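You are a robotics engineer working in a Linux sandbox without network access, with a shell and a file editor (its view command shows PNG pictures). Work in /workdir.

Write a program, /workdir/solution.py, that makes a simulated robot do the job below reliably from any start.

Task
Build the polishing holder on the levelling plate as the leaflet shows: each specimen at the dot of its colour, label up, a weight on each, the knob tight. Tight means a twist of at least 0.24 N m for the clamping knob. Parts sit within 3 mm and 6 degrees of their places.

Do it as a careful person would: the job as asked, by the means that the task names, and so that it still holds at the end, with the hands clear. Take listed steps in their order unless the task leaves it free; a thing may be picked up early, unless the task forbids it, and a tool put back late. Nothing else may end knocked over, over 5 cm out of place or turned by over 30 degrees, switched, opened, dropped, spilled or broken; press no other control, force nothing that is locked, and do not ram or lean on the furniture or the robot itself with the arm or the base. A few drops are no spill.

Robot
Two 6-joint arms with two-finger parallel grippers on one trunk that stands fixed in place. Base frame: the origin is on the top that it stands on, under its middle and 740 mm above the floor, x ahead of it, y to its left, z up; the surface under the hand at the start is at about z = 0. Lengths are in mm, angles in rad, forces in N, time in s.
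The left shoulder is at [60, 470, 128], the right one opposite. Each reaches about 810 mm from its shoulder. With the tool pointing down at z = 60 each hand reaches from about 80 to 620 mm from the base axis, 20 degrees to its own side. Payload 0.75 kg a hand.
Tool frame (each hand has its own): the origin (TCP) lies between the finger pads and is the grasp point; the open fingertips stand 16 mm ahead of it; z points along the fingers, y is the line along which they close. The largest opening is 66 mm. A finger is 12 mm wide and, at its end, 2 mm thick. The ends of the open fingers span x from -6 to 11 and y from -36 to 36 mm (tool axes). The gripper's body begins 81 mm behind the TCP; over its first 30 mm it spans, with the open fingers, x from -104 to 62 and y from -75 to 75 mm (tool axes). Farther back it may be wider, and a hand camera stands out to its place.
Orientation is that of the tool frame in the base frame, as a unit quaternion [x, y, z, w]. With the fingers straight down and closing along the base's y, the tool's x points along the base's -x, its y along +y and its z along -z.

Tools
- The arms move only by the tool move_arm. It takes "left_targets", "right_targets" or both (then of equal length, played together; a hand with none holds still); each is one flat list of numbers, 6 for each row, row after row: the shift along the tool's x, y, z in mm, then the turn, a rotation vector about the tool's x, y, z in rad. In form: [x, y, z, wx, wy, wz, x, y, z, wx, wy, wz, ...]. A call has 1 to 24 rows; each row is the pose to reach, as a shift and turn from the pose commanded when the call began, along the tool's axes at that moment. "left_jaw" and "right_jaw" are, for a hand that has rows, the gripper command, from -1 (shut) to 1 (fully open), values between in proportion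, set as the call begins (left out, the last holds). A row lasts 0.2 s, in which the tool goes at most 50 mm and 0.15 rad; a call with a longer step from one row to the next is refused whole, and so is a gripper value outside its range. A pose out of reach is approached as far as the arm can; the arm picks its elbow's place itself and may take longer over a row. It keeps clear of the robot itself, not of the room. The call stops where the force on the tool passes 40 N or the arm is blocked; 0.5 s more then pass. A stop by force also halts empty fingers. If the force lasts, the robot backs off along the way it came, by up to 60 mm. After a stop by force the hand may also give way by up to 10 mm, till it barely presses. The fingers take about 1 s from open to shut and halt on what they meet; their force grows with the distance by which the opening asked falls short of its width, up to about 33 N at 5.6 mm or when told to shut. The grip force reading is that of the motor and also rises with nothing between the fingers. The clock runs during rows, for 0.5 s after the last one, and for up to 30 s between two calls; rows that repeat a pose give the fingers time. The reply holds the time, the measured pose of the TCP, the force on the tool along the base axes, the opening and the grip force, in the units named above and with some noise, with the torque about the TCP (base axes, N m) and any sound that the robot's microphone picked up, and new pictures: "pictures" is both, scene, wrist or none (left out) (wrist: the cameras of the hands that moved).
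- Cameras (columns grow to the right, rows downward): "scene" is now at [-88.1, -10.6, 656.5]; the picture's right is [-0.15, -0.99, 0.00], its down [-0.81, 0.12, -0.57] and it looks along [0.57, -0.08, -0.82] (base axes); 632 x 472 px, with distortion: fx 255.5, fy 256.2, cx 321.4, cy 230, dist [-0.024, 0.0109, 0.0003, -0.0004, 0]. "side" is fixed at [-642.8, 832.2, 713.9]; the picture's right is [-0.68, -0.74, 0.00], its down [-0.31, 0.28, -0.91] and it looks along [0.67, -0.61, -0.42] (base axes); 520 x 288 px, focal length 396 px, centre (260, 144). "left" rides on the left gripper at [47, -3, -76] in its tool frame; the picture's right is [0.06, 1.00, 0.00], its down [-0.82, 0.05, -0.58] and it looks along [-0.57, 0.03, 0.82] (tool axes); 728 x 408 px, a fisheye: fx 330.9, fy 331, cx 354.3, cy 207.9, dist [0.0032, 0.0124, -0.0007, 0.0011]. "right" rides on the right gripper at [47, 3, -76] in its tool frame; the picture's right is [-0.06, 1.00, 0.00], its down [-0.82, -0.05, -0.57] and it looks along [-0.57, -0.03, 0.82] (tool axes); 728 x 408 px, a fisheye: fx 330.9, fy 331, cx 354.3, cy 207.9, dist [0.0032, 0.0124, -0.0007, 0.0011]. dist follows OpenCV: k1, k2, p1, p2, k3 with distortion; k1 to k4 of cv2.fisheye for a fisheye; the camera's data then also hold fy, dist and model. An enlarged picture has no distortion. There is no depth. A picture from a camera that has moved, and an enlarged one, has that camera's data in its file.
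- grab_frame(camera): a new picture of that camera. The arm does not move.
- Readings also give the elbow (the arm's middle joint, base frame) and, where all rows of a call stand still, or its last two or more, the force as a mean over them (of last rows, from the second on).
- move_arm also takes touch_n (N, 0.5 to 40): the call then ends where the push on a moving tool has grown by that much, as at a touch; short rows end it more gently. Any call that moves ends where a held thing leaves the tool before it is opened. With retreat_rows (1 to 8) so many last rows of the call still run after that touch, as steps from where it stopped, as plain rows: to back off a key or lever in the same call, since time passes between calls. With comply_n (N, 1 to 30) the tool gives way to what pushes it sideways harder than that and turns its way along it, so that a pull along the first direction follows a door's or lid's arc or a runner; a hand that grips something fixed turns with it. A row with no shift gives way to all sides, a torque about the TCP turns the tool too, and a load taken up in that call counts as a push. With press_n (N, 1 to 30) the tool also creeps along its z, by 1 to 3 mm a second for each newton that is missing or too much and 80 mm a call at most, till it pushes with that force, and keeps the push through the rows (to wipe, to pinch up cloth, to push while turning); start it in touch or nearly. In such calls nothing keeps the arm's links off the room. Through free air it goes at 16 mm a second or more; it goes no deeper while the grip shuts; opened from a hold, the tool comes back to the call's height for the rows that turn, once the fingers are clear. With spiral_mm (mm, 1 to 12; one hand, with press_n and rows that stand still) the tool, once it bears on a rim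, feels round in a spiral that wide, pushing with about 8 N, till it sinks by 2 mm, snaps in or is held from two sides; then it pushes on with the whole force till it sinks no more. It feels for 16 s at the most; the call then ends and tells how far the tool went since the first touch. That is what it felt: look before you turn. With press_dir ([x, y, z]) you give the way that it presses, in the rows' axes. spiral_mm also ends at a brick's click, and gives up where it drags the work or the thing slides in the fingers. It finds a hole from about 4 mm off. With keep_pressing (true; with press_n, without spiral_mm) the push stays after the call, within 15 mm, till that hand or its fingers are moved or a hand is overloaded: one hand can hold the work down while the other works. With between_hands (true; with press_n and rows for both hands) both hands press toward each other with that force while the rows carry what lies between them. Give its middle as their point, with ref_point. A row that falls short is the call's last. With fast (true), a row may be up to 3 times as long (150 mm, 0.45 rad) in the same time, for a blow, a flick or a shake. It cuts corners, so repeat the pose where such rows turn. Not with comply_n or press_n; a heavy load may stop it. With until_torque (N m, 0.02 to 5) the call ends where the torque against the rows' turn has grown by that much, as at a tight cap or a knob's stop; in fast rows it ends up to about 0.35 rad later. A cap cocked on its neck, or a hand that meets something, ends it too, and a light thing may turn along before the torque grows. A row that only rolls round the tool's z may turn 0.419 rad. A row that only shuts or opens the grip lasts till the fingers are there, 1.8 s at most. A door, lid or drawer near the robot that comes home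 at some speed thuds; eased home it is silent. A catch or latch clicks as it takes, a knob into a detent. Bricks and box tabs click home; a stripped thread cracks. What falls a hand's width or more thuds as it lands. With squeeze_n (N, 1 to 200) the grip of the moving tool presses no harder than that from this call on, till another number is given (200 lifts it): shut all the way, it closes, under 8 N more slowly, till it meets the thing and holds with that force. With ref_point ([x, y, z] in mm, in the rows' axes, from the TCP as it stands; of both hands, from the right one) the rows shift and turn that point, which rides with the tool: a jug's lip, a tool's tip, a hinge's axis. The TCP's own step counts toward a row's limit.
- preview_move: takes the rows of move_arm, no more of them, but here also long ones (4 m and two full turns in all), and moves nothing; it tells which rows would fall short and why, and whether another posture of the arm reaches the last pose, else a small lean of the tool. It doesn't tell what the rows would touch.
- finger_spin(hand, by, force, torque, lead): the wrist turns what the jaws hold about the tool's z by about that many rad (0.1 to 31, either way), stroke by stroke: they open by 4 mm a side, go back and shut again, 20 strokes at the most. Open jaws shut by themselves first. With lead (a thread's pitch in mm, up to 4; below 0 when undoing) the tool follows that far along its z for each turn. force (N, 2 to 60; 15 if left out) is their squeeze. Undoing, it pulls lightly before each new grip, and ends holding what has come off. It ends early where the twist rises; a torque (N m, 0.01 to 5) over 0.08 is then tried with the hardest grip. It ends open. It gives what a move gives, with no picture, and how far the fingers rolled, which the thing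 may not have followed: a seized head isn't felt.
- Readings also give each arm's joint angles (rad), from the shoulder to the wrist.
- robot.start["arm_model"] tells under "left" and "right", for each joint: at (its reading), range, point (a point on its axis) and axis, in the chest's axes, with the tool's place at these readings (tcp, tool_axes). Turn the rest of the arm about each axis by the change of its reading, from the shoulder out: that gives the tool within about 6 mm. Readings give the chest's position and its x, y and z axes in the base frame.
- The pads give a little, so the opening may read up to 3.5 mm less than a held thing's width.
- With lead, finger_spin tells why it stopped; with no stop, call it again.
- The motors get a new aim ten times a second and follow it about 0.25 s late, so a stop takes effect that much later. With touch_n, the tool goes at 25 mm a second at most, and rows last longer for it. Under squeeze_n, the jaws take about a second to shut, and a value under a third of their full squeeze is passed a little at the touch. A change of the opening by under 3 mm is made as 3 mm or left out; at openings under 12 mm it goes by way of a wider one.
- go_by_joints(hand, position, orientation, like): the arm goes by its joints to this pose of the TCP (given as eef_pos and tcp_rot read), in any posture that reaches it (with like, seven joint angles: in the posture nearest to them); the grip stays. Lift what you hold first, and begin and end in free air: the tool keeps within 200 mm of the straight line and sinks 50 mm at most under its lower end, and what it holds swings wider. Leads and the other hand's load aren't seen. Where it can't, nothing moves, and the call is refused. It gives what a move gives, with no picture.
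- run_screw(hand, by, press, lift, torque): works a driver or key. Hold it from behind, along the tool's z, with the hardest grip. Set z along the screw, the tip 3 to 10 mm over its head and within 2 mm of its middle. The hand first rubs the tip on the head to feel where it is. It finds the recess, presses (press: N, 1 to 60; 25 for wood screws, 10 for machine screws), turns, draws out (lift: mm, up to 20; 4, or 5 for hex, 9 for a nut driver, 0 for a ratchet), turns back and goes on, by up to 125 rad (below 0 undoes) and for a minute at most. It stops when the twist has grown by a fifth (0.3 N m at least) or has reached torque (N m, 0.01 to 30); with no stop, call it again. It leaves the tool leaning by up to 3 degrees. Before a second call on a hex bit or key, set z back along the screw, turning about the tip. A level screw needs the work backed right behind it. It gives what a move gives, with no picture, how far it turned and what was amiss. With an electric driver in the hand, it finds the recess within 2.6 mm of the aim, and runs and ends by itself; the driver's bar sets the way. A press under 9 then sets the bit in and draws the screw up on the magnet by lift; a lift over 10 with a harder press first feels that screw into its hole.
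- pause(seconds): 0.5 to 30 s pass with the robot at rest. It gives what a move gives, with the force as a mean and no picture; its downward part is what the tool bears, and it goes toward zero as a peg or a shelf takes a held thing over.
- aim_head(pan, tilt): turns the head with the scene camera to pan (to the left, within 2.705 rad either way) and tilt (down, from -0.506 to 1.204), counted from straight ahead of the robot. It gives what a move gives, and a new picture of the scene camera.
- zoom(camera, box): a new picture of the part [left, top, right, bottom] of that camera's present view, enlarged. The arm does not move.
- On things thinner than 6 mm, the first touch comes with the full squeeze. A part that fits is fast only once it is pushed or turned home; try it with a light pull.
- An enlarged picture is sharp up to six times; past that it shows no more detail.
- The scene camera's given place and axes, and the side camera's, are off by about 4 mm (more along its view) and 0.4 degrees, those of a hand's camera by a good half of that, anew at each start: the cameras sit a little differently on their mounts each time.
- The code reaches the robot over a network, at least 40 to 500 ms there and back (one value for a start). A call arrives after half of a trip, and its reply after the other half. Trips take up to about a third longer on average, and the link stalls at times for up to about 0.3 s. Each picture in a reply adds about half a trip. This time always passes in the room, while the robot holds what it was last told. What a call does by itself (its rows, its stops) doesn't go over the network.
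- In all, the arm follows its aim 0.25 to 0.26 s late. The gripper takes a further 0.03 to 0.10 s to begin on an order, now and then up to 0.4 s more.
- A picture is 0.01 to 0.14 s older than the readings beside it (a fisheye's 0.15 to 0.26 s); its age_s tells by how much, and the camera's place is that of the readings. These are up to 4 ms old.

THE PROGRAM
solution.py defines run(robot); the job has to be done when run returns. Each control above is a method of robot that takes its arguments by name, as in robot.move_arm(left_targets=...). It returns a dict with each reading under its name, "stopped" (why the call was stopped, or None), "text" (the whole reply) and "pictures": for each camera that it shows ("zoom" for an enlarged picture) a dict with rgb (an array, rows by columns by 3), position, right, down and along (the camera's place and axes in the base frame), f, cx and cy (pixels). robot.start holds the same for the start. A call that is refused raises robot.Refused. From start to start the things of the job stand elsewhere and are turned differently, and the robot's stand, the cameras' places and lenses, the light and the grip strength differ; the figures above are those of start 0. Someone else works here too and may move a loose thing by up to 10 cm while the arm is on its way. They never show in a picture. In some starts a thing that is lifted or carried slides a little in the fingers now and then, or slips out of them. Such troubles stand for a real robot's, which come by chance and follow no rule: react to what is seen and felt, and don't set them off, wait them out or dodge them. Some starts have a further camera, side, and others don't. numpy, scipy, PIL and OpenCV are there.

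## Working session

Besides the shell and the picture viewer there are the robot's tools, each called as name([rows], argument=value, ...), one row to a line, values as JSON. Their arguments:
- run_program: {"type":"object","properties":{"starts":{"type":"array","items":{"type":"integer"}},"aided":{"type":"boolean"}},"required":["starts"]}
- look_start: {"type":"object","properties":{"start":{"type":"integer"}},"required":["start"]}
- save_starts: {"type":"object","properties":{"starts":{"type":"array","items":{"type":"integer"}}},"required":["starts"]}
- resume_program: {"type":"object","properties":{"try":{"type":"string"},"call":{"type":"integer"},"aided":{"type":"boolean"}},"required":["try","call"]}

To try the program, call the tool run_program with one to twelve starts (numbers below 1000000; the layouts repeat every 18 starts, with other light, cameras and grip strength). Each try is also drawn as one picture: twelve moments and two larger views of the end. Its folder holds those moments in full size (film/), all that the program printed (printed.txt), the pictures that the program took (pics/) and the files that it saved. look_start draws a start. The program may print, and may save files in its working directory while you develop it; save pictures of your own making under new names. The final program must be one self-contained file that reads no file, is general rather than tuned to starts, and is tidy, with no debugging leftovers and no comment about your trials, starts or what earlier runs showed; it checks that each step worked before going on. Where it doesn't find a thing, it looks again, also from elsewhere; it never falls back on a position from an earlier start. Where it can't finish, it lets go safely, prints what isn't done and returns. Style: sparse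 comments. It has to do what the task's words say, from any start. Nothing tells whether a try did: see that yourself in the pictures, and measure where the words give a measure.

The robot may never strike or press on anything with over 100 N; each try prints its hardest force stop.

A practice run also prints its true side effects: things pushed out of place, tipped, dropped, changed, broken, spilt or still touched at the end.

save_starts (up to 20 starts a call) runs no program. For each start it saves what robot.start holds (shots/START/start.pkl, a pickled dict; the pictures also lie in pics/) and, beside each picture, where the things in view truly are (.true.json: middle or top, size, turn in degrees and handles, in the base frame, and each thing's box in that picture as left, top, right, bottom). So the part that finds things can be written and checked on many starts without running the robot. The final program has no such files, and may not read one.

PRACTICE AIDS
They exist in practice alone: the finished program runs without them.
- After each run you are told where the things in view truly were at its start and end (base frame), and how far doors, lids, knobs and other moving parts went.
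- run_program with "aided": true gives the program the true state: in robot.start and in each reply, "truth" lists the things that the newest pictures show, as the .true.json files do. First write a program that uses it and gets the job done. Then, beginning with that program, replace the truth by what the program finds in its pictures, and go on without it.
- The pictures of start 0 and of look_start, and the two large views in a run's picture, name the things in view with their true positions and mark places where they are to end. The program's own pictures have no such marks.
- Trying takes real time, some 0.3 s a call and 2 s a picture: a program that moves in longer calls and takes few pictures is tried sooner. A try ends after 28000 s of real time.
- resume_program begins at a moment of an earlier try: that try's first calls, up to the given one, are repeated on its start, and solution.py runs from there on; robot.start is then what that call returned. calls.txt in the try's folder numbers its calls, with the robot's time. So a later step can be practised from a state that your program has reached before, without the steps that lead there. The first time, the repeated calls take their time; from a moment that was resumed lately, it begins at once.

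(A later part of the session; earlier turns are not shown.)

```bash
cd /workdir; cat src/h_job.py; cat src/f_plan.py
```

```text
# ---------------------------------------------------------------- the job

class Job:
    def __init__(self, robot):
        self.link, self.bench = Link(robot), Bench()
        self.head = Head(self.link)
        self.hands = [Hand(self.link, side, self.bench, self.head) for side in ("left", "right")]
        self.ready, self.last_part = False, None

    def park(self, but=None):
        for hand in self.hands:
            if hand is not but:
                hand.park()

    def bring(self, hand, pose, opening=OPENING):
        """Takes one hand to a pose, with the other out of its way."""
        self.park(but=hand)
        hand.travel(pose, **hand.jaw(opening))
        return hand

    def nearest_first(self, pose):
        return sorted(self.hands, key=lambda hand: norm(hand.chain.shoulder - pose[:3, 3]))

    def find_plate(self):
        """Returns a close view of the plate, its fit in that, and where that puts it on the mat."""
        self.park()
        for angles in ((0.0, 1.1), (0.25, 0.95), (-0.25, 0.95), (0.0, 1.1)):
            self.head.aim(*angles)
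            view = self.head.look(box_around((300, 0, 0), (300, 520, 0)))
            guesses = [frame(None, (x, 0, PLATE_HEIGHT)) for x in range(120, 480, 20)]
            fits = [match(view, PLATE, [guess], 350, (10, 0.02, 1)) for guess in guesses]
            fits = [fit for fit in fits if abs(fit.pose[2, 3] - PLATE_HEIGHT) < 25]
            for fit in sorted(fits, key=lambda fit: -fit.support)[:4]:
                near = self.head.look(box_around(fit.pose[:3, 3], (125, 125, 10)))
                fit = locate(near, PLATE, fit.pose, 20, (15, 0.05, 0.2), spins=ONE_SIXTH)
                if fit.support > 0.4:
                    middle = near.on_level(near.project(fit.pose[:3, 3]), PLATE_HEIGHT)
                    return near, fit, frame(about_z(heading(fit.pose)), middle)
        raise Failed("the levelling plate is not seen")

    def get_bearings(self):
        """The plate lies level on the mat; that sets the scene camera right, and then the arms."""
        bench, head = self.bench, self.head
        near, fit, bench.plate = self.find_plate()
        head.fix = head.fix @ inv(near.pose) @ bench.plate @ inv(fit.pose) @ near.pose
        head.gain = near.gain = mat_gain(near, fit.pose)
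        near.place(bench.plate @ inv(fit.pose) @ near.pose)
        bench.read_dots(near)
        view = head.look(box_around(bench.plate[:3, 3] + (90, 0, 0), (270, 440, 20)))
        bench.find_fixtures(view)
        bench.find_racks(view, head.look)
        self.survey()
        for hand in self.hands[::-1]:
            self.park(but=hand)
            hand.calibrate()
        self.ready = True

    def survey(self):
        """Looks over the holder and the table for the loose parts, and farther out if any is missing."""
        bench = self.bench
        sightings = bench.detect(self.view_holder())
        near = product((135, 395), (-310, -20, 270))
        far = [*product((60, 330, 600), (-500, 480)), *product((0, 600), (-180, 170))]
        for spots in (near, far):
            for x, y in spots:
                sightings += bench.detect(self.head.look(box_around((x, y, 25), (165, 200, 25))))
            bench.take_stock(sightings)
            if all(part.pose is not None for part in bench.loose()):
                break
        trace("survey", [(part.kind.name, part.pose) for part in bench.loose()])
        return sightings

    def search(self, part):
        """Looks for a missing part again, then with the hands' cameras."""
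        sightings = self.survey()
        for hand, side in zip(self.hands, (1, -1)):
            for y, x in product((0, 170, 340, 510), (0, 160, 320, 480)):
                pose = hand.vantage(np.array([x, side * y, 0.0]), 300)
                if part.pose is None and pose is not None:
                    with suppress(Failed):
                        sightings += self.bench.detect(self.bring(hand, pose).look())
                        self.bench.take_stock(sightings)
        if part.pose is None:
            raise Failed(f"the {part.kind.name} is not seen")

    def inspect(self, part):
        """Looks at a part from farther off, and from another side after each failure with it."""
        roll = (0.0, 1.2, -1.2)[count_near(part.pose, self.bench.failures) % 3]
        for hand in self.nearest_first(part.pose):
            pose = hand.vantage(part.pose[:3, 3], 170 + part.kind.shape.radius, roll)
            if pose is not None:
                return self.bring(hand, pose).find(part)

    def move(self, part):
        """Takes the part to its seat, or to a place from which it can get there."""
        planner = Planner(self.bench, part, self.hands, usual_grips(part.kind), awkward_grips(part.kind))
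        looked = []
        for _ in range(4):
            (hand, grip), pose, goal, final = planner.choose()
            start = backed(pose @ grip.pose, APPROACH)
            step = difference(start, hand.pose)
            near = norm(step[:3]) < 45 and norm(step[3:]) < 0.45
            if near and hand in looked and hand.spread == grip.width + LOOSE:
                break
            self.bring(hand, start, grip.width + LOOSE)
            if len(looked) >= 2 and hand in looked:
                break
            hand.find(part)
            looked.append(hand)
        part.tried.append(pose @ grip.pose)
        hand.take(part, pose, grip)
        if final:
            hand.build_in(goal)
            self.check(hand, part, goal)
        else:
            hand.set_down(goal)
        part.tried.pop()

    def advance(self, part):
        """Finds the part and moves it; the specimens are checked before they are covered."""
        bench = self.bench
        if part.pose is None:
            self.search(part)
        if part.kind in (SPACER_RING, GUIDE_DISC) and not bench.on_holder(part):
            self.confirm()
        bench.failures.append(part.pose)
        if count_near(part.pose, bench.failures) > 1:
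            self.inspect(part)
        self.move(part)
        bench.failures.pop()

    def view_holder(self):
        self.park()
        return self.head.look(box_around(self.bench.plate[:3, 3] + 35 * UP, (100, 100, 35)))

    def view_holder_closely(self):
        for hand in self.nearest_first(self.bench.plate):
            pose = hand.vantage(self.bench.plate[:3, 3] + 30 * UP, 210)
            if pose is not None:
                return self.bring(hand, pose).sight()
        raise Failed("the holder is out of reach")

    def check(self, hand, part, goal):
        """Looks whether the part sits in its place, if need be with both cameras."""
        bench, kind = self.bench, part.kind
        pose = None if kind.wide else bench.sits(hand.sight(), part, goal)
        if pose is None:
            pose = bench.sits(self.view_holder(), part, goal)
        if pose is None:
            raise Failed(f"the {kind.name} does not sit right")
        bench.seat(part, goal, pose)

    def audit(self):
        """Looks whether the uncovered parts still sit; those that don't count as loose again."""
        bench = self.bench
        amiss = bench.exposed()
        for look in (self.view_holder, self.view_holder_closely):
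            if amiss:
                view = look()
                amiss = [part for part in amiss if bench.sits(view, part, bench.place_of(part)) is None]
        for part in amiss:
            part.seat = part.pose = None
        return not amiss

    def confirm(self):
        if not self.audit():
            raise Failed("a part has left its place")

    def put_down(self, hand):
        """Sets what the hand holds on a free place, or else back where it was."""
        planner = Planner(self.bench, hand.part, [hand], [hand.grip])
        options = [option for pose in planner.free_places(upright=True)
                   for option in planner.table([pose], "stop").values()]
        hand.set_down(min(options, key=lambda option: option[0], default=(0, hand.taken_from))[1])

    def draw_back(self):
        """Raises the hands; one that has lost its part opens first."""
        for hand in self.hands:
            if hand.has_lost_part():
                hand.part = None
            if not hand.part and hand.width < hand.spread - 3:
                hand.set_opening(hand.spread)
            if hand.pose[2, 3] < 170:
                hand.glide(shifted(hand.pose, UP * min(190 - hand.pose[2, 3], 70)), pace=10)

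    def recover(self):
        """Frees the hands and looks at everything anew."""
        bench, part = self.bench, self.last_part
        self.draw_back()
        if not self.ready:
            return
        with suppress(Failed):
            pose = self.find_plate()[2]
            askew = wrap(heading(pose) - heading(bench.plate), np.pi / 3)
            trace("plate", (pose - bench.plate)[:3, 3], askew)
            if norm((pose - bench.plate)[:3, 3]) > 2.5 or abs(askew) > 0.03:
                bench.plate = frame(about_z(heading(bench.plate) + askew), pose[:3, 3])
        if bench.knob.seat is not None and not bench.tight:
            self.audit()
        elif part is not None and part.seat is None and all(hand.part is None for hand in self.hands):
            view, part.pose = self.view_holder(), None
            for goal in bench.seats(part.kind):
                seen = bench.sits(view, part, goal)
                if seen is not None:
                    bench.seat(part, goal, seen)
                    break
        self.survey()
        for hand in self.hands:
            if hand.part:
                self.put_down(hand)

    def next_part(self):
        """The next part by the leaflet; of its like, first what lies on the holder or has fallen over."""
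        bench = self.bench
        loose = bench.loose()
        alike = [part for part in loose if part.kind.shape is loose[0].kind.shape]

        def urgency(part):
            if part.pose is None:
                return 2, 0, 0
            return (bench.on_holder(part), -count_near(part.pose, bench.failures),
                    part.kind is LOAD_WEIGHT and round(tilt(part.pose)))

        return max(alike, key=urgency)

    def step(self):
        """Does what comes next; true when nothing is left."""
        bench = self.bench
        if not self.ready:
            self.get_bearings()
        elif bench.knob.seat is not None and not bench.tight:
            hand = self.nearest_first(bench.plate)[0]
            self.park(but=hand)
            hand.tighten()
        elif bench.loose():
            self.last_part = self.next_part()
            self.advance(self.last_part)
        else:
            self.last_part = None
            self.confirm()
            return True
        return False

    def finish(self):
        """Lets go, takes the hands away and tells what is left."""
        for hand in self.hands:
            with suppress(*TROUBLES):
                self.draw_back()
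                if hand.part:
                    self.put_down(hand)
        for hand in self.hands:
            with suppress(*TROUBLES):
                hand.park()
        left = [f"{part.kind.name} not in place" for part in self.bench.loose()]
        left += ["knob not tight"] * (not self.bench.tight)
        print("Not done: " + ", ".join(left) if left else "The holder is built.")

    def run(self):
        troubles = 0
        for _ in range(80):
            try:
                if troubles:
                    self.recover()
                if self.step():
                    break
                troubles = 0
            except TROUBLES as trouble:
                print(f"Trouble: {trouble}")
                trace("trouble", repr(trouble), traceback.format_exc())
                troubles += 1
                if troubles == 8:
                    break
        self.finish()


def run(robot):
    Job(robot).run()
# ---------------------------------------------------------------- planning

DOWN = np.diag([-1.0, 1.0, -1.0])
LEANS = sorted({sign * lean for lean in (0, 12, 24, 36, 44, 52, 70, 90, 110, 128, 136, 144, 156, 168, 180)
                for sign in (-1, 1)} - {-180})
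LOOSE, SNUG, APPROACH = 10.0, 6.0, 65.0
REGRASP_COST = 5.0


class Grip:
    """The tool's pose on a part, the part's width between the fingers, and a cost for awkwardness."""

    def __init__(self, pose, width, cost):
        self.pose, self.width, self.cost = pose, width, cost


def side_grip(kind, lean=0, spin=0.0, shy=0.0):
    """Across the part's axis, leaning from it by so many degrees, and shy of the full depth."""
    pad = np.array([0.0 if kind is CLAMPING_KNOB else 3.0, 0.0, 10.0 + shy])
    pinch = frame(about_z(spin) @ about_y(np.radians(lean)), UP * kind.pinch[abs(lean) > 90])
    return Grip(pinch @ frame(DOWN, -DOWN @ pad), kind.width, shy)


def end_grip(kind, side):
    rotation = np.array([[0.0, 0, 1], [side, 0, 0], [0, side, 0]])
    return Grip(frame(rotation, -rotation @ (3, 0, 11)), np.ptp(kind.shape.solids[:, 3:]), 2.0)


def usual_grips(kind):
    if kind.wide:
        return [side_grip(kind, lean, spin) for lean in LEANS if abs(lean) <= 36 for spin in SIXTHS[:3] / 3]
    return [side_grip(kind, lean) for lean in LEANS]


def awkward_grips(kind):
    """For a small part that lies close to something."""
    ends = [end_grip(kind, side) for side in (-1, 1) if kind.shape in (SPECIMEN, WEIGHT)]
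    return ends + [side_grip(kind, lean, shy=2.5) for lean in LEANS if not kind.wide]


def backed(tool, distance):
    return shifted(tool, -distance * tool[:3, 2])


class Planner:
    """Chooses the hand and the grip for a part, and a stop on the way where one grip won't do.

    A way is a hand with a grip. A table gives, for each way that works at a pose of the part,
    its cost and the pose of the part, turned about its axis as suits that way best.
    """

    def __init__(self, bench, part, hands, grips, spare_grips=()):
        self.bench, self.part, self.kind = bench, part, part.kind
        self.hands, self.grips, self.spare_grips = hands, grips, spare_grips
        self.goal = self.stops = None

    def table(self, poses, purpose):
        obstacles = self.bench.obstacles(self.part)
        poses = [spun(pose, spin) for pose in poses for spin in self.kind.spins]
        table = {}
        for way in product(self.hands, self.grips):
            hand, grip = way
            options = [(grip.cost + self.strain(hand, pose @ grip.pose, purpose), pose) for pose in poses]
            for cost, pose in sorted(options, key=lambda option: option[0]):
                least = table.get(way, (np.inf,))[0]
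                if cost >= least:
                    break
                cost += self.crowding(grip.width + SNUG, pose @ grip.pose, obstacles)
                if cost < least:
                    table[way] = cost, pose
        return table

    def strain(self, hand, tool, purpose):
        """What it costs the arm to work with this pose of the tool."""
        if tool[2, 2] > -0.5 or abs(tool[2, 1]) > 0.6:
            return np.inf
        q = hand.joints(tool)
        above = [shifted(tool, UP * (self.kind.hover if purpose == "build" else 45))]
        above += [backed(tool, APPROACH)] * (purpose != "build")
        room = hand.chain.room(q)
        room = min(room, min(hand.chain.room(hand.joints(pose)) for pose in above) + 0.1) if room > 0 else 0
        if room < 0.1:
            return np.inf
        cost = (5 * max(0.5 - room, 0)) ** 2 + 0.04 * (q[3] ** 2 + q[5] ** 2)
        cost += 4 * (1 + tool[2, 2]) + 4 * tool[2, 1] ** 2
        if purpose == "take":
            cost += 0.03 * norm(q - hand.read) ** 2
            cost += 2 * sum(norm(difference(tool, tried)[3:]) < 0.4 for tried in self.part.tried)
        if purpose == "build" and not self.kind.wide:
            cost += (max(local_to(tool, self.bench.top()[1][:3, 3])[0] + 10, 0) / 40) ** 2
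        return cost

    @staticmethod
    def crowding(opening, tool, obstacles):
        """What it costs to come so near to other things; nearness to what is below counts less."""
        gripper = gripper_at(opening)
        poses = tool, shifted(tool, UP * 8), backed(tool, 30)
        points = np.vstack([apply(pose, gripper.points) for pose in poses])
        plain, *others = (gaps(points, obstacles).reshape(3, -1) - gripper.margins).min(1)
        if min(plain, *others) < -3:
            return np.inf
        return (max(3 - plain, 0) / 1.5) ** 2 + (max(11 - min(others), 0) / 6) ** 2

    def choose(self):
        """The best way, the part's poses before and after the move, and whether that seats it."""
        self.goal = self.goal or self.table(self.bench.seats(self.kind), "build")
        taking = self.table([self.part.pose], "take")
        routes = {way: (cost, pose, True) for way, (cost, pose) in self.goal.items()}

        def cheapest(table):
            return min(((table[way][0] + routes[way][0], way) for way in table if way in routes),
                       key=lambda pair: pair[0], default=(np.inf, None))

        if taking and cheapest(taking)[0] > REGRASP_COST + 1:
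            self.stops = self.stops or [self.table([pose], "stop") for pose in self.free_places()]
            for stop in self.stops * 2:
                rest = cheapest(stop)[0] + REGRASP_COST
                for way, (cost, pose) in stop.items():
                    if cost + rest < routes.get(way, (np.inf,))[0]:
                        routes[way] = cost + rest, pose, False
        cost, way = cheapest(taking)
        if self.spare_grips and (way is None or taking[way][0] > 6):
            self.grips, self.spare_grips = self.grips + self.spare_grips, ()
            self.goal = self.stops = None
            return self.choose()
        if way is None:
            raise Failed(f"no way to take the {self.kind.name}")
        trace("plan", self.kind.name, way[0].side, f"{180 - np.degrees(tilt(way[1].pose)):.0f}/{way[1].cost}", cost, taking[way][0], routes[way])
        return way, taking[way][1], *routes[way][1:]

    def free_places(self, upright=False):
        """Poses in which the part can rest in the open, upright or lying."""
        bench, shape = self.bench, self.kind.shape
        mat, place = bench.mat
        spots = np.mgrid[110:470:20, -330:331:20, 8:9].reshape(3, -1).T.astype(float)
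        edge = abs(abs(local_to(place, spots))[:, :2] - mat.half[:2]).min(1)
        room = gaps(spots, bench.ROBOT + bench.racks + bench.leaflet + bench.things(self.part))
        room = (room - shape.size) * (edge > shape.size + 8)
        stretch = np.max([norm(spots - hand.chain.shoulder, axis=1) for hand in self.hands], 0)
        merit = np.minimum(room, 50) - 0.25 * np.maximum(stretch - 540, 0)
        chosen = []
        for k in np.argsort(-merit):
            if room[k] > 15 and all(norm(spots[k] - other) > 85 for other in chosen):
                chosen.append(spots[k])
        rotations = stances((0, 1)) * (upright or self.kind is not LOAD_WEIGHT)
        if not self.kind.wide and (upright or self.kind is LOAD_WEIGHT or tilt(self.part.pose) > 0.8):
            rotations += stances((90, 8))
        poses = [frame(rotation, spot) for spot in chosen[:6] for rotation in rotations]
        return [shifted(pose, -UP * bench.gap_under(shape, pose)) for pose in poses]
```

```bash
cd /workdir; export OMP_NUM_THREADS=1; python3 rep.py 043_start2013 356 400 call travel follow plan take trouble survey lower | cut -c1-420 | head -70; cat k14.py; cat src/d_arm.py
```

```text
356 call move_arm {'right_targets': 8} 
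356 follow [ 0.3 -1.1 -1.5][-0.2 0.  0.2]
357 call move_arm {'right_targets': 3} 
357 follow [-0.6 -0.4 -0.8][-0.1 0.  0.3]
357 take [0.6 0.7 0.6]
358 call move_arm {'right_targets': 1, 'squeeze_n': 200, 'right_jaw': -1.0} 
359 call move_arm {'right_targets': 8} 
359 follow [ 0.  1.1 -0.1][ 0.3 -0.1 0.1]
359 travel right room 1 h130
360 call move_arm {'right_targets': 24} 
361 call move_arm {'right_targets': 4} 
361 follow [-0.8 0.1 0. ][ 0.4 -0.  0.1]
362 call zoom {'camera': 'right', 'box': [150, 0, 558, 408]} 
363 call move_arm {'right_targets': 6} 
363 follow [1.6 1.3 0.6][ 0.1 -0.3 -0.4]
364 call move_arm {'right_targets': 20} stopped in row 19 (right hand): the force on the tool passed its limit at 41 N (the readings are from after the stop); the commanded pose is now the measured one
364 TROUBLE Failed('the right arm stopped: stopped in row 19 (right hand): the force on the tool passed its limit at 41 N (the readings are from after the stop); the commanded pose is now the measured one')
365 call move_arm {'right_targets': 10} 
365 follow [0.9 1.4 3.9][ 0.9 -0.4 -0.2]
366 call go_by_joints {'hand': 'right', 'position': [122.22758771256818, -174.0806457917014, 106.68118698484184], 'orientation': [0.007965466006856601, 0.9088710138167319, 0.026058819656501496, -0.41618621975403003], 'like': [0.9286732723749396, 0.18122641997801442, 0.0, 2.014006199634298, 0.692697235415044, 1.5217562098933028, 0.6987617547849884]} 
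366 travel right room 14 h0
367 call move_arm {'right_targets': 15} 
367 follow [-0.7 2.7 1.5][ 0.3 -0.1 -0.1]
368 call zoom {'camera': 'scene', 'box': [85, 124, 558, 323]} 
369 call zoom {'camera': 'scene', 'box': [274, 172, 382, 262]} 
370 call zoom {'camera': 'scene', 'box': [282, 165, 374, 251]} 
371 call zoom {'camera': 'scene', 'box': [362, 195, 577, 338]} 
372 call zoom {'camera': 'scene', 'box': [230, 196, 431, 338]} 
373 call zoom {'camera': 'scene', 'box': [86, 196, 294, 338]} 
374 call zoom {'camera': 'scene', 'box': [356, 121, 533, 230]} 
375 call zoom {'camera': 'scene', 'box': [246, 121, 412, 230]} 
376 call zoom {'camera': 'scene', 'box': [126, 122, 298, 230]} 
377 call zoom {'camera': 'scene', 'box': [438, 221, 632, 377]} 
378 call zoom {'camera': 'scene', 'box': [0, 222, 211, 377]} 
379 call zoom {'camera': 'scene', 'box': [421, 137, 626, 253]} 
380 call zoom {'camera': 'scene', 'box': [27, 139, 227, 254]} 
381 call zoom {'camera': 'scene', 'box': [409, 75, 578, 166]} 
382 call zoom {'camera': 'scene', 'box': [73, 77, 239, 167]} 
383 call zoom {'camera': 'scene', 'box': [309, 245, 535, 415]} 
384 call zoom {'camera': 'scene', 'box': [114, 245, 337, 415]} 
385 call zoom {'camera': 'scene', 'box': [313, 76, 460, 166]} 
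386 call zoom {'camera': 'scene', 'box': [185, 76, 332, 167]} 
386 survey loa[374, -247, 1] loa[374, -318, 1] loa[314, -317, 0] loa[314, -247, 0] loa[465, -144, 91] loaNone
386 travel right room 4 h130
387 call move_arm {'right_targets': 19} 
387 follow [-2.2 1.2 0.7][0.1 0.1 0.1]
388 call zoom {'camera': 'right', 'box': [150, 0, 558, 408]} 
389 call move_arm {'right_targets': 7} 
389 follow [0.5 0.2 0.4][ 0.2 0.2 -0.1]
390 call move_arm {'right_targets': 19} 
390 follow [ 0.6 -0.6 11.9][ 0.6 0.2 -0. ]
390 lower -2 [ 0.6 -0.6 10.2]
391 call move_arm {'right_targets': 1, 'squeeze_n': 200, 'right_jaw': -0.09090909090909094} 
392 call move_arm {'right_targets': 8} 
392 follow [ 0.6 0.1 -0.6][-0.  0.3 -0.1]
392 travel right room 4 h130
393 call move_arm {'right_targets': 19} 
393 follow [-0.8 -0.9 1.3][-0.  0.2 -0. ]
394 call zoom {'camera': 'scene', 'box': [282, 165, 374, 251]} 
395 call zoom {'camera': 'scene', 'box': [362, 195, 577, 338]} 
396 call zoom {'camera': 'scene', 'box': [230, 196, 431, 338]} 
397 call zoom {'camera': 'scene', 'box': [86, 196, 294, 338]} 
398 call zoom {'camera': 'scene', 'box': [356, 121, 533, 230]} 
399 call zoom {'camera': 'scene', 'box': [246, 121, 412, 230]} 
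400 call zoom {'camera': 'scene', 'box': [126, 122, 298, 230]} 
400 survey loa[314, -317, 0] loa[374, -318, 0] loa[374, -248, 0] loa[314, -247, 0] loa[465, -144, 91] loa[104, -185, 20]
400 PLAN load weight right lean 12/0.0 cost 0.4/0.3 final True
400 travel right room 20 h0
from rep import *
d,T=load(sys.argv[1]); a,b=map(int,sys.argv[2:4])
for t in T:
    if a<=t[0]<=b and t[1]=='call' and t[2] in('move_arm','go_by_joints'):
        r=t[4]; s='left' if 'left_targets' in t[3] or t[3].get('hand')=='left' else 'right'
        print(t[0],t[2][:4],s[0],t[3].get(s+'_targets'),*r[s+'_eef_pos'],'F',*r[s+'_wrist_force'],'q',*r[s+'_joint angles'],(r.get('stopped') or '')[:60])
# ---------------------------------------------------------------- arms

JOINTS = [0, 1, 3, 4, 5, 6]
OPENING = 66.0


class Chain:
    """The kinematics of one arm: waist, shoulder, elbow and a ball wrist."""

    def __init__(self, model, chest):
        at, point = np.array(model["at"])[JOINTS], np.array(model["point"])[JOINTS]
        self.start, self.limits = at, np.array(model["range"])[JOINTS]
        self.sense = np.sign(model["axis"][0][2])
        self.shoulder = point[1] + np.round(chest, 0)
        upper = about_z(-self.sense * at[0]) @ (point[2] - point[1])
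        self.upper, self.bend = norm(upper), np.arctan2(upper[0], upper[2]) - at[1]
        self.fore, self.hand = norm(point[4] - point[2]), norm(model["tcp"] - point[4])

    def pose(self, q):
        waist = about_z(self.sense * q[0])
        fore = waist @ about_y(q[1] + q[2])
        tool = fore @ about_z(self.sense * q[3]) @ about_y(q[4]) @ about_z(self.sense * q[5])
        elbow = self.shoulder + self.upper * (waist @ about_y(q[1] + self.bend))[:, 2]
        return frame(tool, elbow + self.fore * fore[:, 2] + self.hand * tool[:, 2])

    def joints(self, pose):
        """The angles for a pose, with the elbow up; out of reach, the elbow comes out straight."""
        x, y, z = pose[:3, 3] - self.hand * pose[:3, 2] - self.shoulder
        waist, out = np.arctan2(y, x), np.hypot(x, y)
        cosine = (out ** 2 + z ** 2 - self.upper ** 2 - self.fore ** 2) / (2 * self.upper * self.fore)
        fold = np.arccos(np.clip(cosine, -1, 1))
        lean = np.arctan2(out, z) - np.arctan2(self.fore * np.sin(fold),
                                               self.upper + self.fore * np.cos(fold))
        wrist = (about_z(waist) @ about_y(lean + fold)).T @ pose[:3, :3]
        return np.array([self.sense * waist, lean - self.bend, fold + self.bend,
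                         self.sense * np.arctan2(wrist[1, 2], wrist[0, 2]),
                         np.arccos(np.clip(wrist[2, 2], -1, 1)),
                         self.sense * np.arctan2(wrist[2, 1], -wrist[2, 0])])

    def links(self, q):
        """Points along the upper arm and the forearm."""
        tool = self.pose(q)
        elbow = self.shoulder + self.upper * (about_z(self.sense * q[0]) @ about_y(q[1] + self.bend))[:, 2]
        wrist = tool[:3, 3] - self.hand * tool[:3, 2]
        return np.vstack([np.linspace(self.shoulder, elbow, 8), np.linspace(elbow, wrist, 8)])

    def jacobian(self, q):
        here = self.pose(q)
        return np.array([difference(self.pose(q + step), here) for step in 1e-5 * np.eye(6)]).T / 1e-5

    def sag(self, q, load):
        """How far (rad) the joints give under the weight of the arm and of a load (kg)."""
        elbow, fore = self.upper * np.sin(q[1] + self.bend), self.fore * np.sin(q[1] + q[2])
        out = norm((self.pose(q)[:3, 3] - self.shoulder)[:2])
        return np.array([0, 2500 + 45 * elbow + 29 * fore + 42 * load * out,
                         6 * fore + (20 + 42 * load) * (out - elbow), 0, 0, 0]) / 1e6

    def friction(self, q):
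        """The usual lag of each joint (rad); the shoulder's grows with the weight that it bears."""
        out = norm((self.pose(q)[:3, 3] - self.shoulder)[:2])
        return np.array([2.2, 2.5 + 0.0235 * out, 7.5, 2.0, 2.5, 1.8]) / 1000

    def room(self, q):
        """How far (rad) the joints are from their ends and from a straight elbow or wrist."""
        ends = np.minimum(q - self.limits[:, 0], self.limits[:, 1] - q).min()
        return min(ends, q[2] - self.bend - 0.3, q[4] - 0.2, 2.2 - abs(q[3]))


class Arm:
    """One arm. Its poses are true ones: the readings, corrected by what its camera has seen."""

    def __init__(self, link, side):
        start = link.robot.start
        self.link, self.side = link, side
        self.chain = Chain(start["arm_model"][side], start["chest position"])
        self.take_reading(start)
        self.command = self.chain.pose(self.read)
        self.mount = inv(self.command) @ camera_pose(start["pictures"][side])
        self.error = np.zeros(9)
        self.doubt = np.diag(np.square([0.02, 0.02, 0.02, 0.04, 0.04, 0.04, 4, 4, 2]))
        self.drag, self.part = Drag(), None
        self.drag_before_stop = Drag()
        link.arms.append(self)

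    def pose_at(self, read):
        return shifted(self.chain.pose(read + self.error[:6]), self.error[6:])

    @property
    def pose(self):
        return self.pose_at(self.read)

    @property
    def rolled(self):
        return self.chain.sense * self.read[5]

    def joints(self, pose):
        return self.chain.joints(shifted(pose, -self.error[6:])) - self.error[:6]

    def lifted(self, q):
        """The joint angles, raised by as much as the joints will sag."""
        return q - self.chain.sag(q, self.part.kind.mass if self.part else 0.0)

    def correct(self, true_pose):
        """Takes in a sighted pose of the tool (a Kalman step on joint and base offsets)."""
        self.doubt += np.diag(np.square([0.002, 0.003, 0.003, 0.002, 0.003, 0.002, 0.7, 0.7, 0.7]))
        noise = np.diag(np.square([0.2, 0.2, 0.2, 0.002, 0.002, 0.002]))
        before = self.error
        for _ in range(3):
            slope = np.c_[self.chain.jacobian(self.read + self.error[:6]), np.eye(6)[:, :3]]
            gain = self.doubt @ slope.T @ inv(slope @ self.doubt @ slope.T + noise)
            miss = difference(true_pose, self.pose) + slope @ (self.error - before)
            self.error = before + gain @ miss
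        self.doubt -= gain @ slope @ self.doubt

    def take_reading(self, reply):
        """The joint readings are coarse; the position reading sharpens them."""
        q = np.array(reply[self.side + "_joint angles"])[JOINTS]
        rest = reply[self.side + "_eef_pos"] - self.chain.pose(q)[:3, 3]
        self.read = q + np.linalg.pinv(self.chain.jacobian(q)[:3], rcond=0.05) @ rest
        self.width = reply[self.side + "_width"]
        self.twist = -self.chain.pose(self.read)[:3, 2] @ reply[self.side + "_torque"]

    def play(self, rows, **options):
        """One call's rows, given as poses relative to the command; false if a twist ended early."""
        targets = [float(v) for row in rows for v in np.r_[row[:3, 3], turn_vector(row[:3, :3])]]
        reply = self.link.call("move_arm", **{self.side + "_targets": targets}, **options)
        self.command = self.command @ rows[-1]
        stop = reply["stopped"] or "out of reach" * ("out of reach" in reply["text"])
        if stop:
            self.command = self.chain.pose(self.read)
            self.drag_before_stop = self.drag_before_stop or deepcopy(self.drag)
            self.drag.forget()
            if "until_torque" not in options or not ("torque grew" in stop or "left the tool" in stop):
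                raise Failed(f"the {self.side} arm stopped: {stop}")
        return not stop

    def restate(self):
        """At the start and after a stop the robot's command is known only roughly; this sets it."""
        if self.drag_before_stop is None:
            return
        q = self.lifted(self.read) + self.drag_before_stop.lead(0)
        pose = self.chain.pose(q)
        reply = self.link.call("go_by_joints", hand=self.side, position=pose[:3, 3].tolist(),
                               orientation=Rotation.from_matrix(pose[:3, :3]).as_quat().tolist(),
                               like=np.insert(q, 2, 0).tolist())
        self.command = pose
        if not reply["stopped"]:
            self.drag, self.drag_before_stop = self.drag_before_stop, None

    def roll(self, by, pace=0.4, **options):
        """Turns the last joint alone, clockwise for a hand that points down."""
        angles = np.r_[np.linspace(0, by, int(abs(by) / pace) + 2), by]
        for first in range(0, len(angles) - 1, 24):
            rows = [frame(about_z(angle - angles[first])) for angle in angles[first + 1:first + 25]]
            if not self.play(rows, **options):
                return False
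        return True

    def send(self, commands, **options):
        """Plays commanded poses as rows."""
        poses = []
        for pose in commands:
            last = poses[-1] if poses else self.command
            step = difference(pose, last)
            count = int(max(norm(step[:3]) / 48, norm(step[3:]) / 0.145)) + 1
            poses += [advanced(last, step * k / count) for k in range(1, count + 1)]
        for first in range(0, len(poses), 24):
            self.play([inv(self.command) @ pose for pose in poses[first:first + 24]], **options)

    def rest(self):
        """Sets the command so that it urges no joint either way."""
        self.send([self.chain.pose(self.lifted(self.read) + self.drag.lead(0))])

    def follow(self, path, free=True, **options):
        """Goes through joint angles, leading each joint by its drag."""
        before, path = self.read, np.array(path)
        push, commands = np.zeros(6), []
        for q, step in zip(path, np.diff(np.vstack([before, path]), axis=0)):
            push = np.where(abs(step) > 0.0007 / np.sqrt(len(path)), np.sign(step), push)
            slope = push * self.chain.friction(q)
            commands.append(self.lifted(q) + self.drag.lead(slope))
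        self.send([self.chain.pose(q) for q in commands + commands[-1:]], **options)
        trace("follow", self.side, self.pose_at(path[-1]), self.pose, self.drag.state.copy())
        trace("drag", self.side, before, path[-1], commands[-1], self.read, push, self.part and self.part.kind.name, self.hold, free, path[-min(3, len(path)):], len(path))
        if free:
            self.drag.learn(slope, path[-1] - self.read, self.read - before)


class Drag:
    """Learns how far each soft joint trails its command: an offset plus a multiple of its friction."""

    NOISE = np.array([1, 3, 4, 1.5, 3, 1.5]) / 1000

    def __init__(self):
        self.state = np.tile([0.0, 1.0], (6, 1))
        self.doubt = np.tile(np.diag([0.004 ** 2, 0.25 ** 2]), (6, 1, 1))

    def forget(self):
        self.doubt[:, 0, 0] += 0.005 ** 2

    def lead(self, friction):
        return self.state[:, 0] + self.state[:, 1] * friction

    def learn(self, friction, short, moved):
        self.doubt += np.diag([0.0006 ** 2, 0.03 ** 2])
        for j in np.flatnonzero(friction):
            if abs(moved[j]) > 0.001 or short[j] * np.sign(friction[j]) > 0.0007:
                slope = np.array([1, friction[j]])
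                gain = self.doubt[j] @ slope / (slope @ self.doubt[j] @ slope + self.NOISE[j] ** 2)
                self.state[j] += gain * np.clip(short[j], -0.03, 0.03)
                self.doubt[j] -= np.outer(gain, slope @ self.doubt[j])
        self.state[:, 1] = np.clip(self.state[:, 1], 0.3, 2.5)


class Link:
    """The way to the robot; it hands each reply's readings to the arms."""

    def __init__(self, robot):
        self.robot, self.arms = robot, []

    def call(self, name, **arguments):
        try:
            reply = getattr(self.robot, name)(**arguments)
        except self.robot.Refused as refusal:
            raise Failed(f"{name} was refused: {refusal}") from refusal
        if "left_eef_pos" in reply:
            for arm in self.arms:
                arm.take_reading(reply)
        trace("call", name, arguments, reply)
        return reply
```

```bash
cd /workdir; export OMP_NUM_THREADS=1; python3 k14.py 043_start2013 356 393 | cut -c1-260; cat ov.py; cat k20.py; ls runs/043_start2013 | head; ls runs/043_start2013/pics | wc -l
```

```text
356 move r 8 342.4 -94.5 31.7 F 2.8 1.1 1.8 q 0.599 0.695 0.0 1.459 0.871 1.41 -2.161 
357 move r 3 340.9 -93.3 31.8 F 7.5 5.4 -3.9 q 0.602 0.695 0.0 1.461 0.873 1.408 -2.162 
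358 move r 1 340.9 -93.1 31.9 F 9.3 5.6 -0.4 q 0.602 0.691 0.0 1.466 0.876 1.403 -2.162 
359 move r 8 341.4 -92.1 80.4 F -0.5 0.6 -5.5 q 0.602 0.609 0.0 1.433 0.867 1.477 -2.079 
360 move r 24 118.2 -180.9 124.1 F 4.6 6.8 -2.0 q 1.011 0.059 0.0 2.007 0.553 1.485 0.817 
361 move r 4 117.1 -181.7 58.3 F 1.1 1.3 3.3 q 1.011 0.183 0.0 2.103 0.578 1.299 0.693 
363 move r 6 120.5 -181.0 29.7 F -3.4 -4.0 2.2 q 0.923 0.377 0.0 2.07 0.702 1.382 0.531 
364 move r 20 120.5 -177.0 26.9 F 0.4 0.5 2.3 q 0.93 0.377 0.0 2.07 0.705 1.358 0.56 stopped in row 19 (right hand): the force on the tool passed
365 move r 10 121.4 -176.3 100.9 F -0.2 -0.6 -6.4 q 0.929 0.197 0.0 2.019 0.689 1.52 0.698 
366 go_b r None 121.5 -176.3 101.1 F 0.2 0.3 -2.7 q 0.929 0.195 0.0 2.019 0.688 1.52 0.698 
367 move r 15 301.5 -461.7 300.1 F -0.3 -0.3 -5.3 q 0.035 -0.356 0.0 1.693 -0.002 1.813 0.023 
387 move r 19 115.1 -177.7 58.7 F 0.1 2.5 2.2 q 1.44 0.545 0.0 1.634 -0.087 1.862 -0.113 
389 move r 7 118.0 -181.6 26.3 F -0.2 1.5 1.1 q 1.433 0.6 0.0 1.663 -0.091 1.777 -0.113 
390 move r 19 118.1 -182.4 21.8 F -3.7 -18.0 28.7 q 1.433 0.604 0.0 1.672 -0.091 1.756 -0.113 
391 move r 1 118.1 -182.3 21.6 F 0.1 3.4 2.3 q 1.433 0.602 0.0 1.674 -0.091 1.754 -0.113 
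392 move r 8 118.6 -182.4 66.2 F -1.2 -1.1 -4.9 q 1.429 0.515 0.0 1.653 -0.091 1.862 -0.127 
393 move r 19 301.3 -465.3 299.9 F 5.5 0.4 5.1 q 0.026 -0.354 0.0 1.691 -0.007 1.815 0.01 
# ov.py RUN cols size n1 n2 ... : pictures with the fits drawn in
from rep import *
d,T=load(sys.argv[1]); ims=[]
for n in map(int,sys.argv[4:]):
    c=loadpic(zooms(d,T)[n]); im=c['rgb'].copy()
    for t in T:
        if t[1]=='fit' and t[3]==n and (t[7]>.2 or t[2]!='identify'):
            v=View(c,t[4]); shape=globals()[t[5]] if isinstance(t[5],str) else Gripper(t[5])
            for u in v.contour(shape,t[6],[(globals()[s],p) for s,p in t[8]])[1]: cv2.circle(im,(int(u[0]*16),int(u[1]*16)),24,(255,0,255),-1,cv2.LINE_AA,4)
            u=v.project(t[6][:3,3]); cv2.putText(im,f'{t[7]:.2f}',(int(u[0]),int(u[1])),0,.7,(255,40,40),2)
    cv2.putText(im,str(n),(4,24),0,.9,(255,255,0),2); ims.append(im)
sheet(ims,'v/a.png',int(sys.argv[2]),int(sys.argv[3]))
from dev import *
def zoomfiles(run):
    d='/workdir/runs/'+run
    files=sorted(glob.glob(d+'/pics/*_zoom.png'),key=lambda f:int(os.path.basename(f).split('_')[0]))
    calls=[int(l.split()[0]) for l in open(d+'/calls.txt') if l.split()[-1]=='zoom']
    return dict(zip(calls[::-1],files[::-1]))
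if __name__=='__main__':
    Z=zoomfiles(sys.argv[1]); ims=[]
    for n in map(int,sys.argv[4:]):
        im=loadpic(Z[n])['rgb'].copy(); cv2.putText(im,str(n),(4,24),0,.9,(255,255,0),2); ims.append(im)
    sheet(ims,'v/a.png',int(sys.argv[2]),int(sys.argv[3]))
calls.txt
film
film.png
pics
printed.txt
solution.py
states.pkl
trace.pkl
318
```

```bash
cd /workdir; export OMP_NUM_THREADS=1; python3 ov.py 043_start2013 3 520 355 362 388 399 396 373 2>&1 | tail; ls -la v/a.png
```

```text
-rw-r--r-- 1 agent agent 1558379 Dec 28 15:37 v/a.png
```

View /workdir/v/a.png

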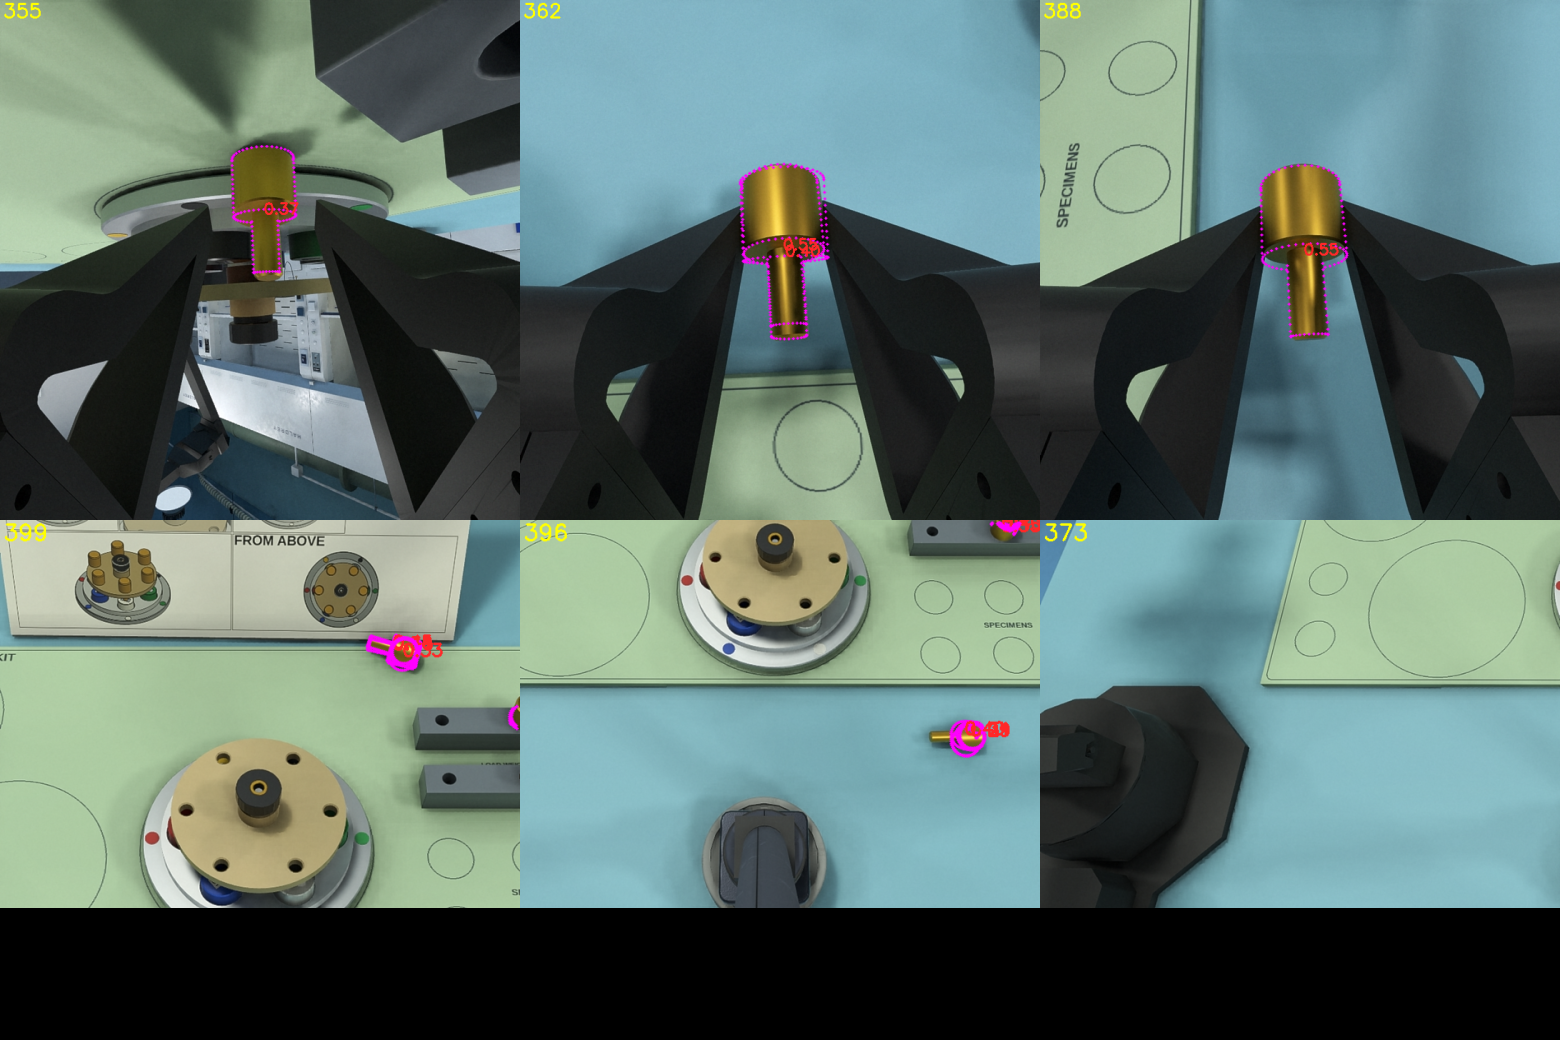

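```bash
cd /workdir; export OMP_NUM_THREADS=1; python3 rep.py 043_start1998 205 275 plan take trouble survey lower sight lined check plate | cut -c1-220 | head -50; python3 rep.py 043_start1998 210 220 call | cut -c1-150; python3 ov.py 043_start1998 2 640 $(python3 rep.py 043_start1998 208 225 call | grep "zoom" | awk '{print $1}' | head -4 | tr '\n' ' ')
```

```text
207 sight [-0.1 0.  0. ][-0.1 0.3 0. ] s0.54 hold [ 1.4  0.  13.4] ax [ 0.35 -0.02 -0.94]
207 CHECK spacer ring [ 0.4 -0.1 -1.   0.4 -0.9  0.1] s0.74
210 CHECK green specimen [-0.5 -0.7 -0.9  1.  -0.6  0.9] s0.68
210 CHECK black specimen [ 0. -1. -1.  1. -1.  1.] s0.66
210 CHECK yellow specimen [ 0.8 -0.8 -1.   0.6 -1.3  1. ] s0.70
210 CHECK red specimen [ 0.   0.3 -0.8  0.5 -0.7  0.7] s0.70
210 CHECK blue specimen [-0.6 -0.2 -1.1  1.  -0.7  0.6] s0.69
210 CHECK white specimen [-0.2 -0.6 -1.   0.7 -0.9  0.7] s0.62
210 CHECK spacer ring [ 0.6 -1.  -1.2  0.8 -1.4  0.5] s0.59
210 PLAN guide disc left lean 24/0.0 cost 1.0/0.5 final True
212 PLAN guide disc left lean 24/0.0 cost 0.9/0.4 final True
215 take [ 0.3 -0.2 -0.3]
219 TROUBLE Failed('the guide disc is not seen in the fingers')
223 plate [array([-0.04,  0.06,  0.  ]), np.float64(-5.409972696235332e-05)]
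240 survey guiNone cla[289, 263, 0] loa[322, -269, 1] loa[370, -242, 4] loa[382, -338, 1] loa[311, -460, 1] loa[322, -339, 0] loa[350, -406, 1]
244 lower -2 [ 0.5 -2.8  5.3]
248 CHECK green specimen [-0.5 -0.8 -0.8  1.1 -0.6  0.8] s0.67
248 CHECK black specimen [ 0.1 -1.  -1.   1.  -1.1  1. ] s0.66
248 CHECK yellow specimen [ 0.8 -0.8 -1.   0.6 -1.3  1. ] s0.70
248 CHECK red specimen [ 0.   0.3 -0.9  0.5 -0.7  0.7] s0.70
248 CHECK blue specimen [-0.5 -0.2 -1.1  1.  -0.7  0.7] s0.70
248 CHECK white specimen [-0.2 -0.6 -1.   0.7 -0.9  0.7] s0.63
248 CHECK spacer ring [ 0.5 -1.  -1.2  0.8 -1.4  0.5] s0.59
248 PLAN guide disc left lean 24/0.0 cost 1.0/0.5 final True
250 PLAN guide disc left lean 24/0.0 cost 0.9/0.4 final True
253 take [ 0.1 -0.1 -1.6]
258 sight [-0.8 -1. -2.2][ 0.5 -0.7 -0.1] s0.64 hold [ 5.4 -0.  16.8] ax [-0.4   0.   -0.92]
261 sight [ 0.3 -0.1 0.2][ 0.2 -0.2 0.2] s0.61 hold [ 5.4 -0.  16.8] ax [-0.4   0.   -0.92]
268 lined [-0.4 -1.3 28.6] 0.2
269 lower 18 [-0.3 -0.2 17.2]
270 lower 14 [-0.5  0.4 11.9]
271 lower 10 [0.  0.4 8.2]
272 lower -2 [ 0.1 -0.4 -0.6]
210 call zoom {'camera': 'scene', 'box': [324, 165, 413, 247]} 
211 call move_arm {'left_targets': 14, 'left_jaw': 0.2727272727272727} 
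212 call zoom {'camera': 'left', 'box': [150, 0, 558, 408]} 
213 call move_arm {'left_targets': 5} 
214 call zoom {'camera': 'left', 'box': [150, 0, 558, 408]} 
215 call move_arm {'left_targets': 7} 
216 call move_arm {'left_targets': 1, 'squeeze_n': 200, 'left_jaw': -1.0} 
217 call move_arm {'left_targets': 8} 
218 call move_arm {'left_targets': 17} 
219 call zoom {'camera': 'left', 'box': [150, 0, 558, 408]} 
220 call move_arm {'left_targets': 8} 
```

```bash
cd /workdir; export OMP_NUM_THREADS=1; python3 ov.py 043_start1998 2 700 219 242 257 260 2>&1 | tail -3; python3 rep.py 043_start1998 219 260 call | grep zoom | grep left; python3 rep.py 043_start1998 219 219 fit | cut -c1-200
```

```text
219 call zoom {'camera': 'left', 'box': [150, 0, 558, 408]} 
242 call zoom {'camera': 'left', 'box': [150, 0, 558, 408]} 
250 call zoom {'camera': 'left', 'box': [150, 0, 558, 408]} 
252 call zoom {'camera': 'left', 'box': [150, 0, 558, 408]} 
257 call zoom {'camera': 'left', 'box': [150, 0, 558, 408]} 
260 call zoom {'camera': 'left', 'box': [150, 0, 558, 408]} 
219 fit measure_hold #219 GUIDE [ 270.  -108.9  118.4] t2.8 s0.28
219 fit measure_hold #219 GUIDE [ 266.6 -110.6  113.9] t0.6 s0.31
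```

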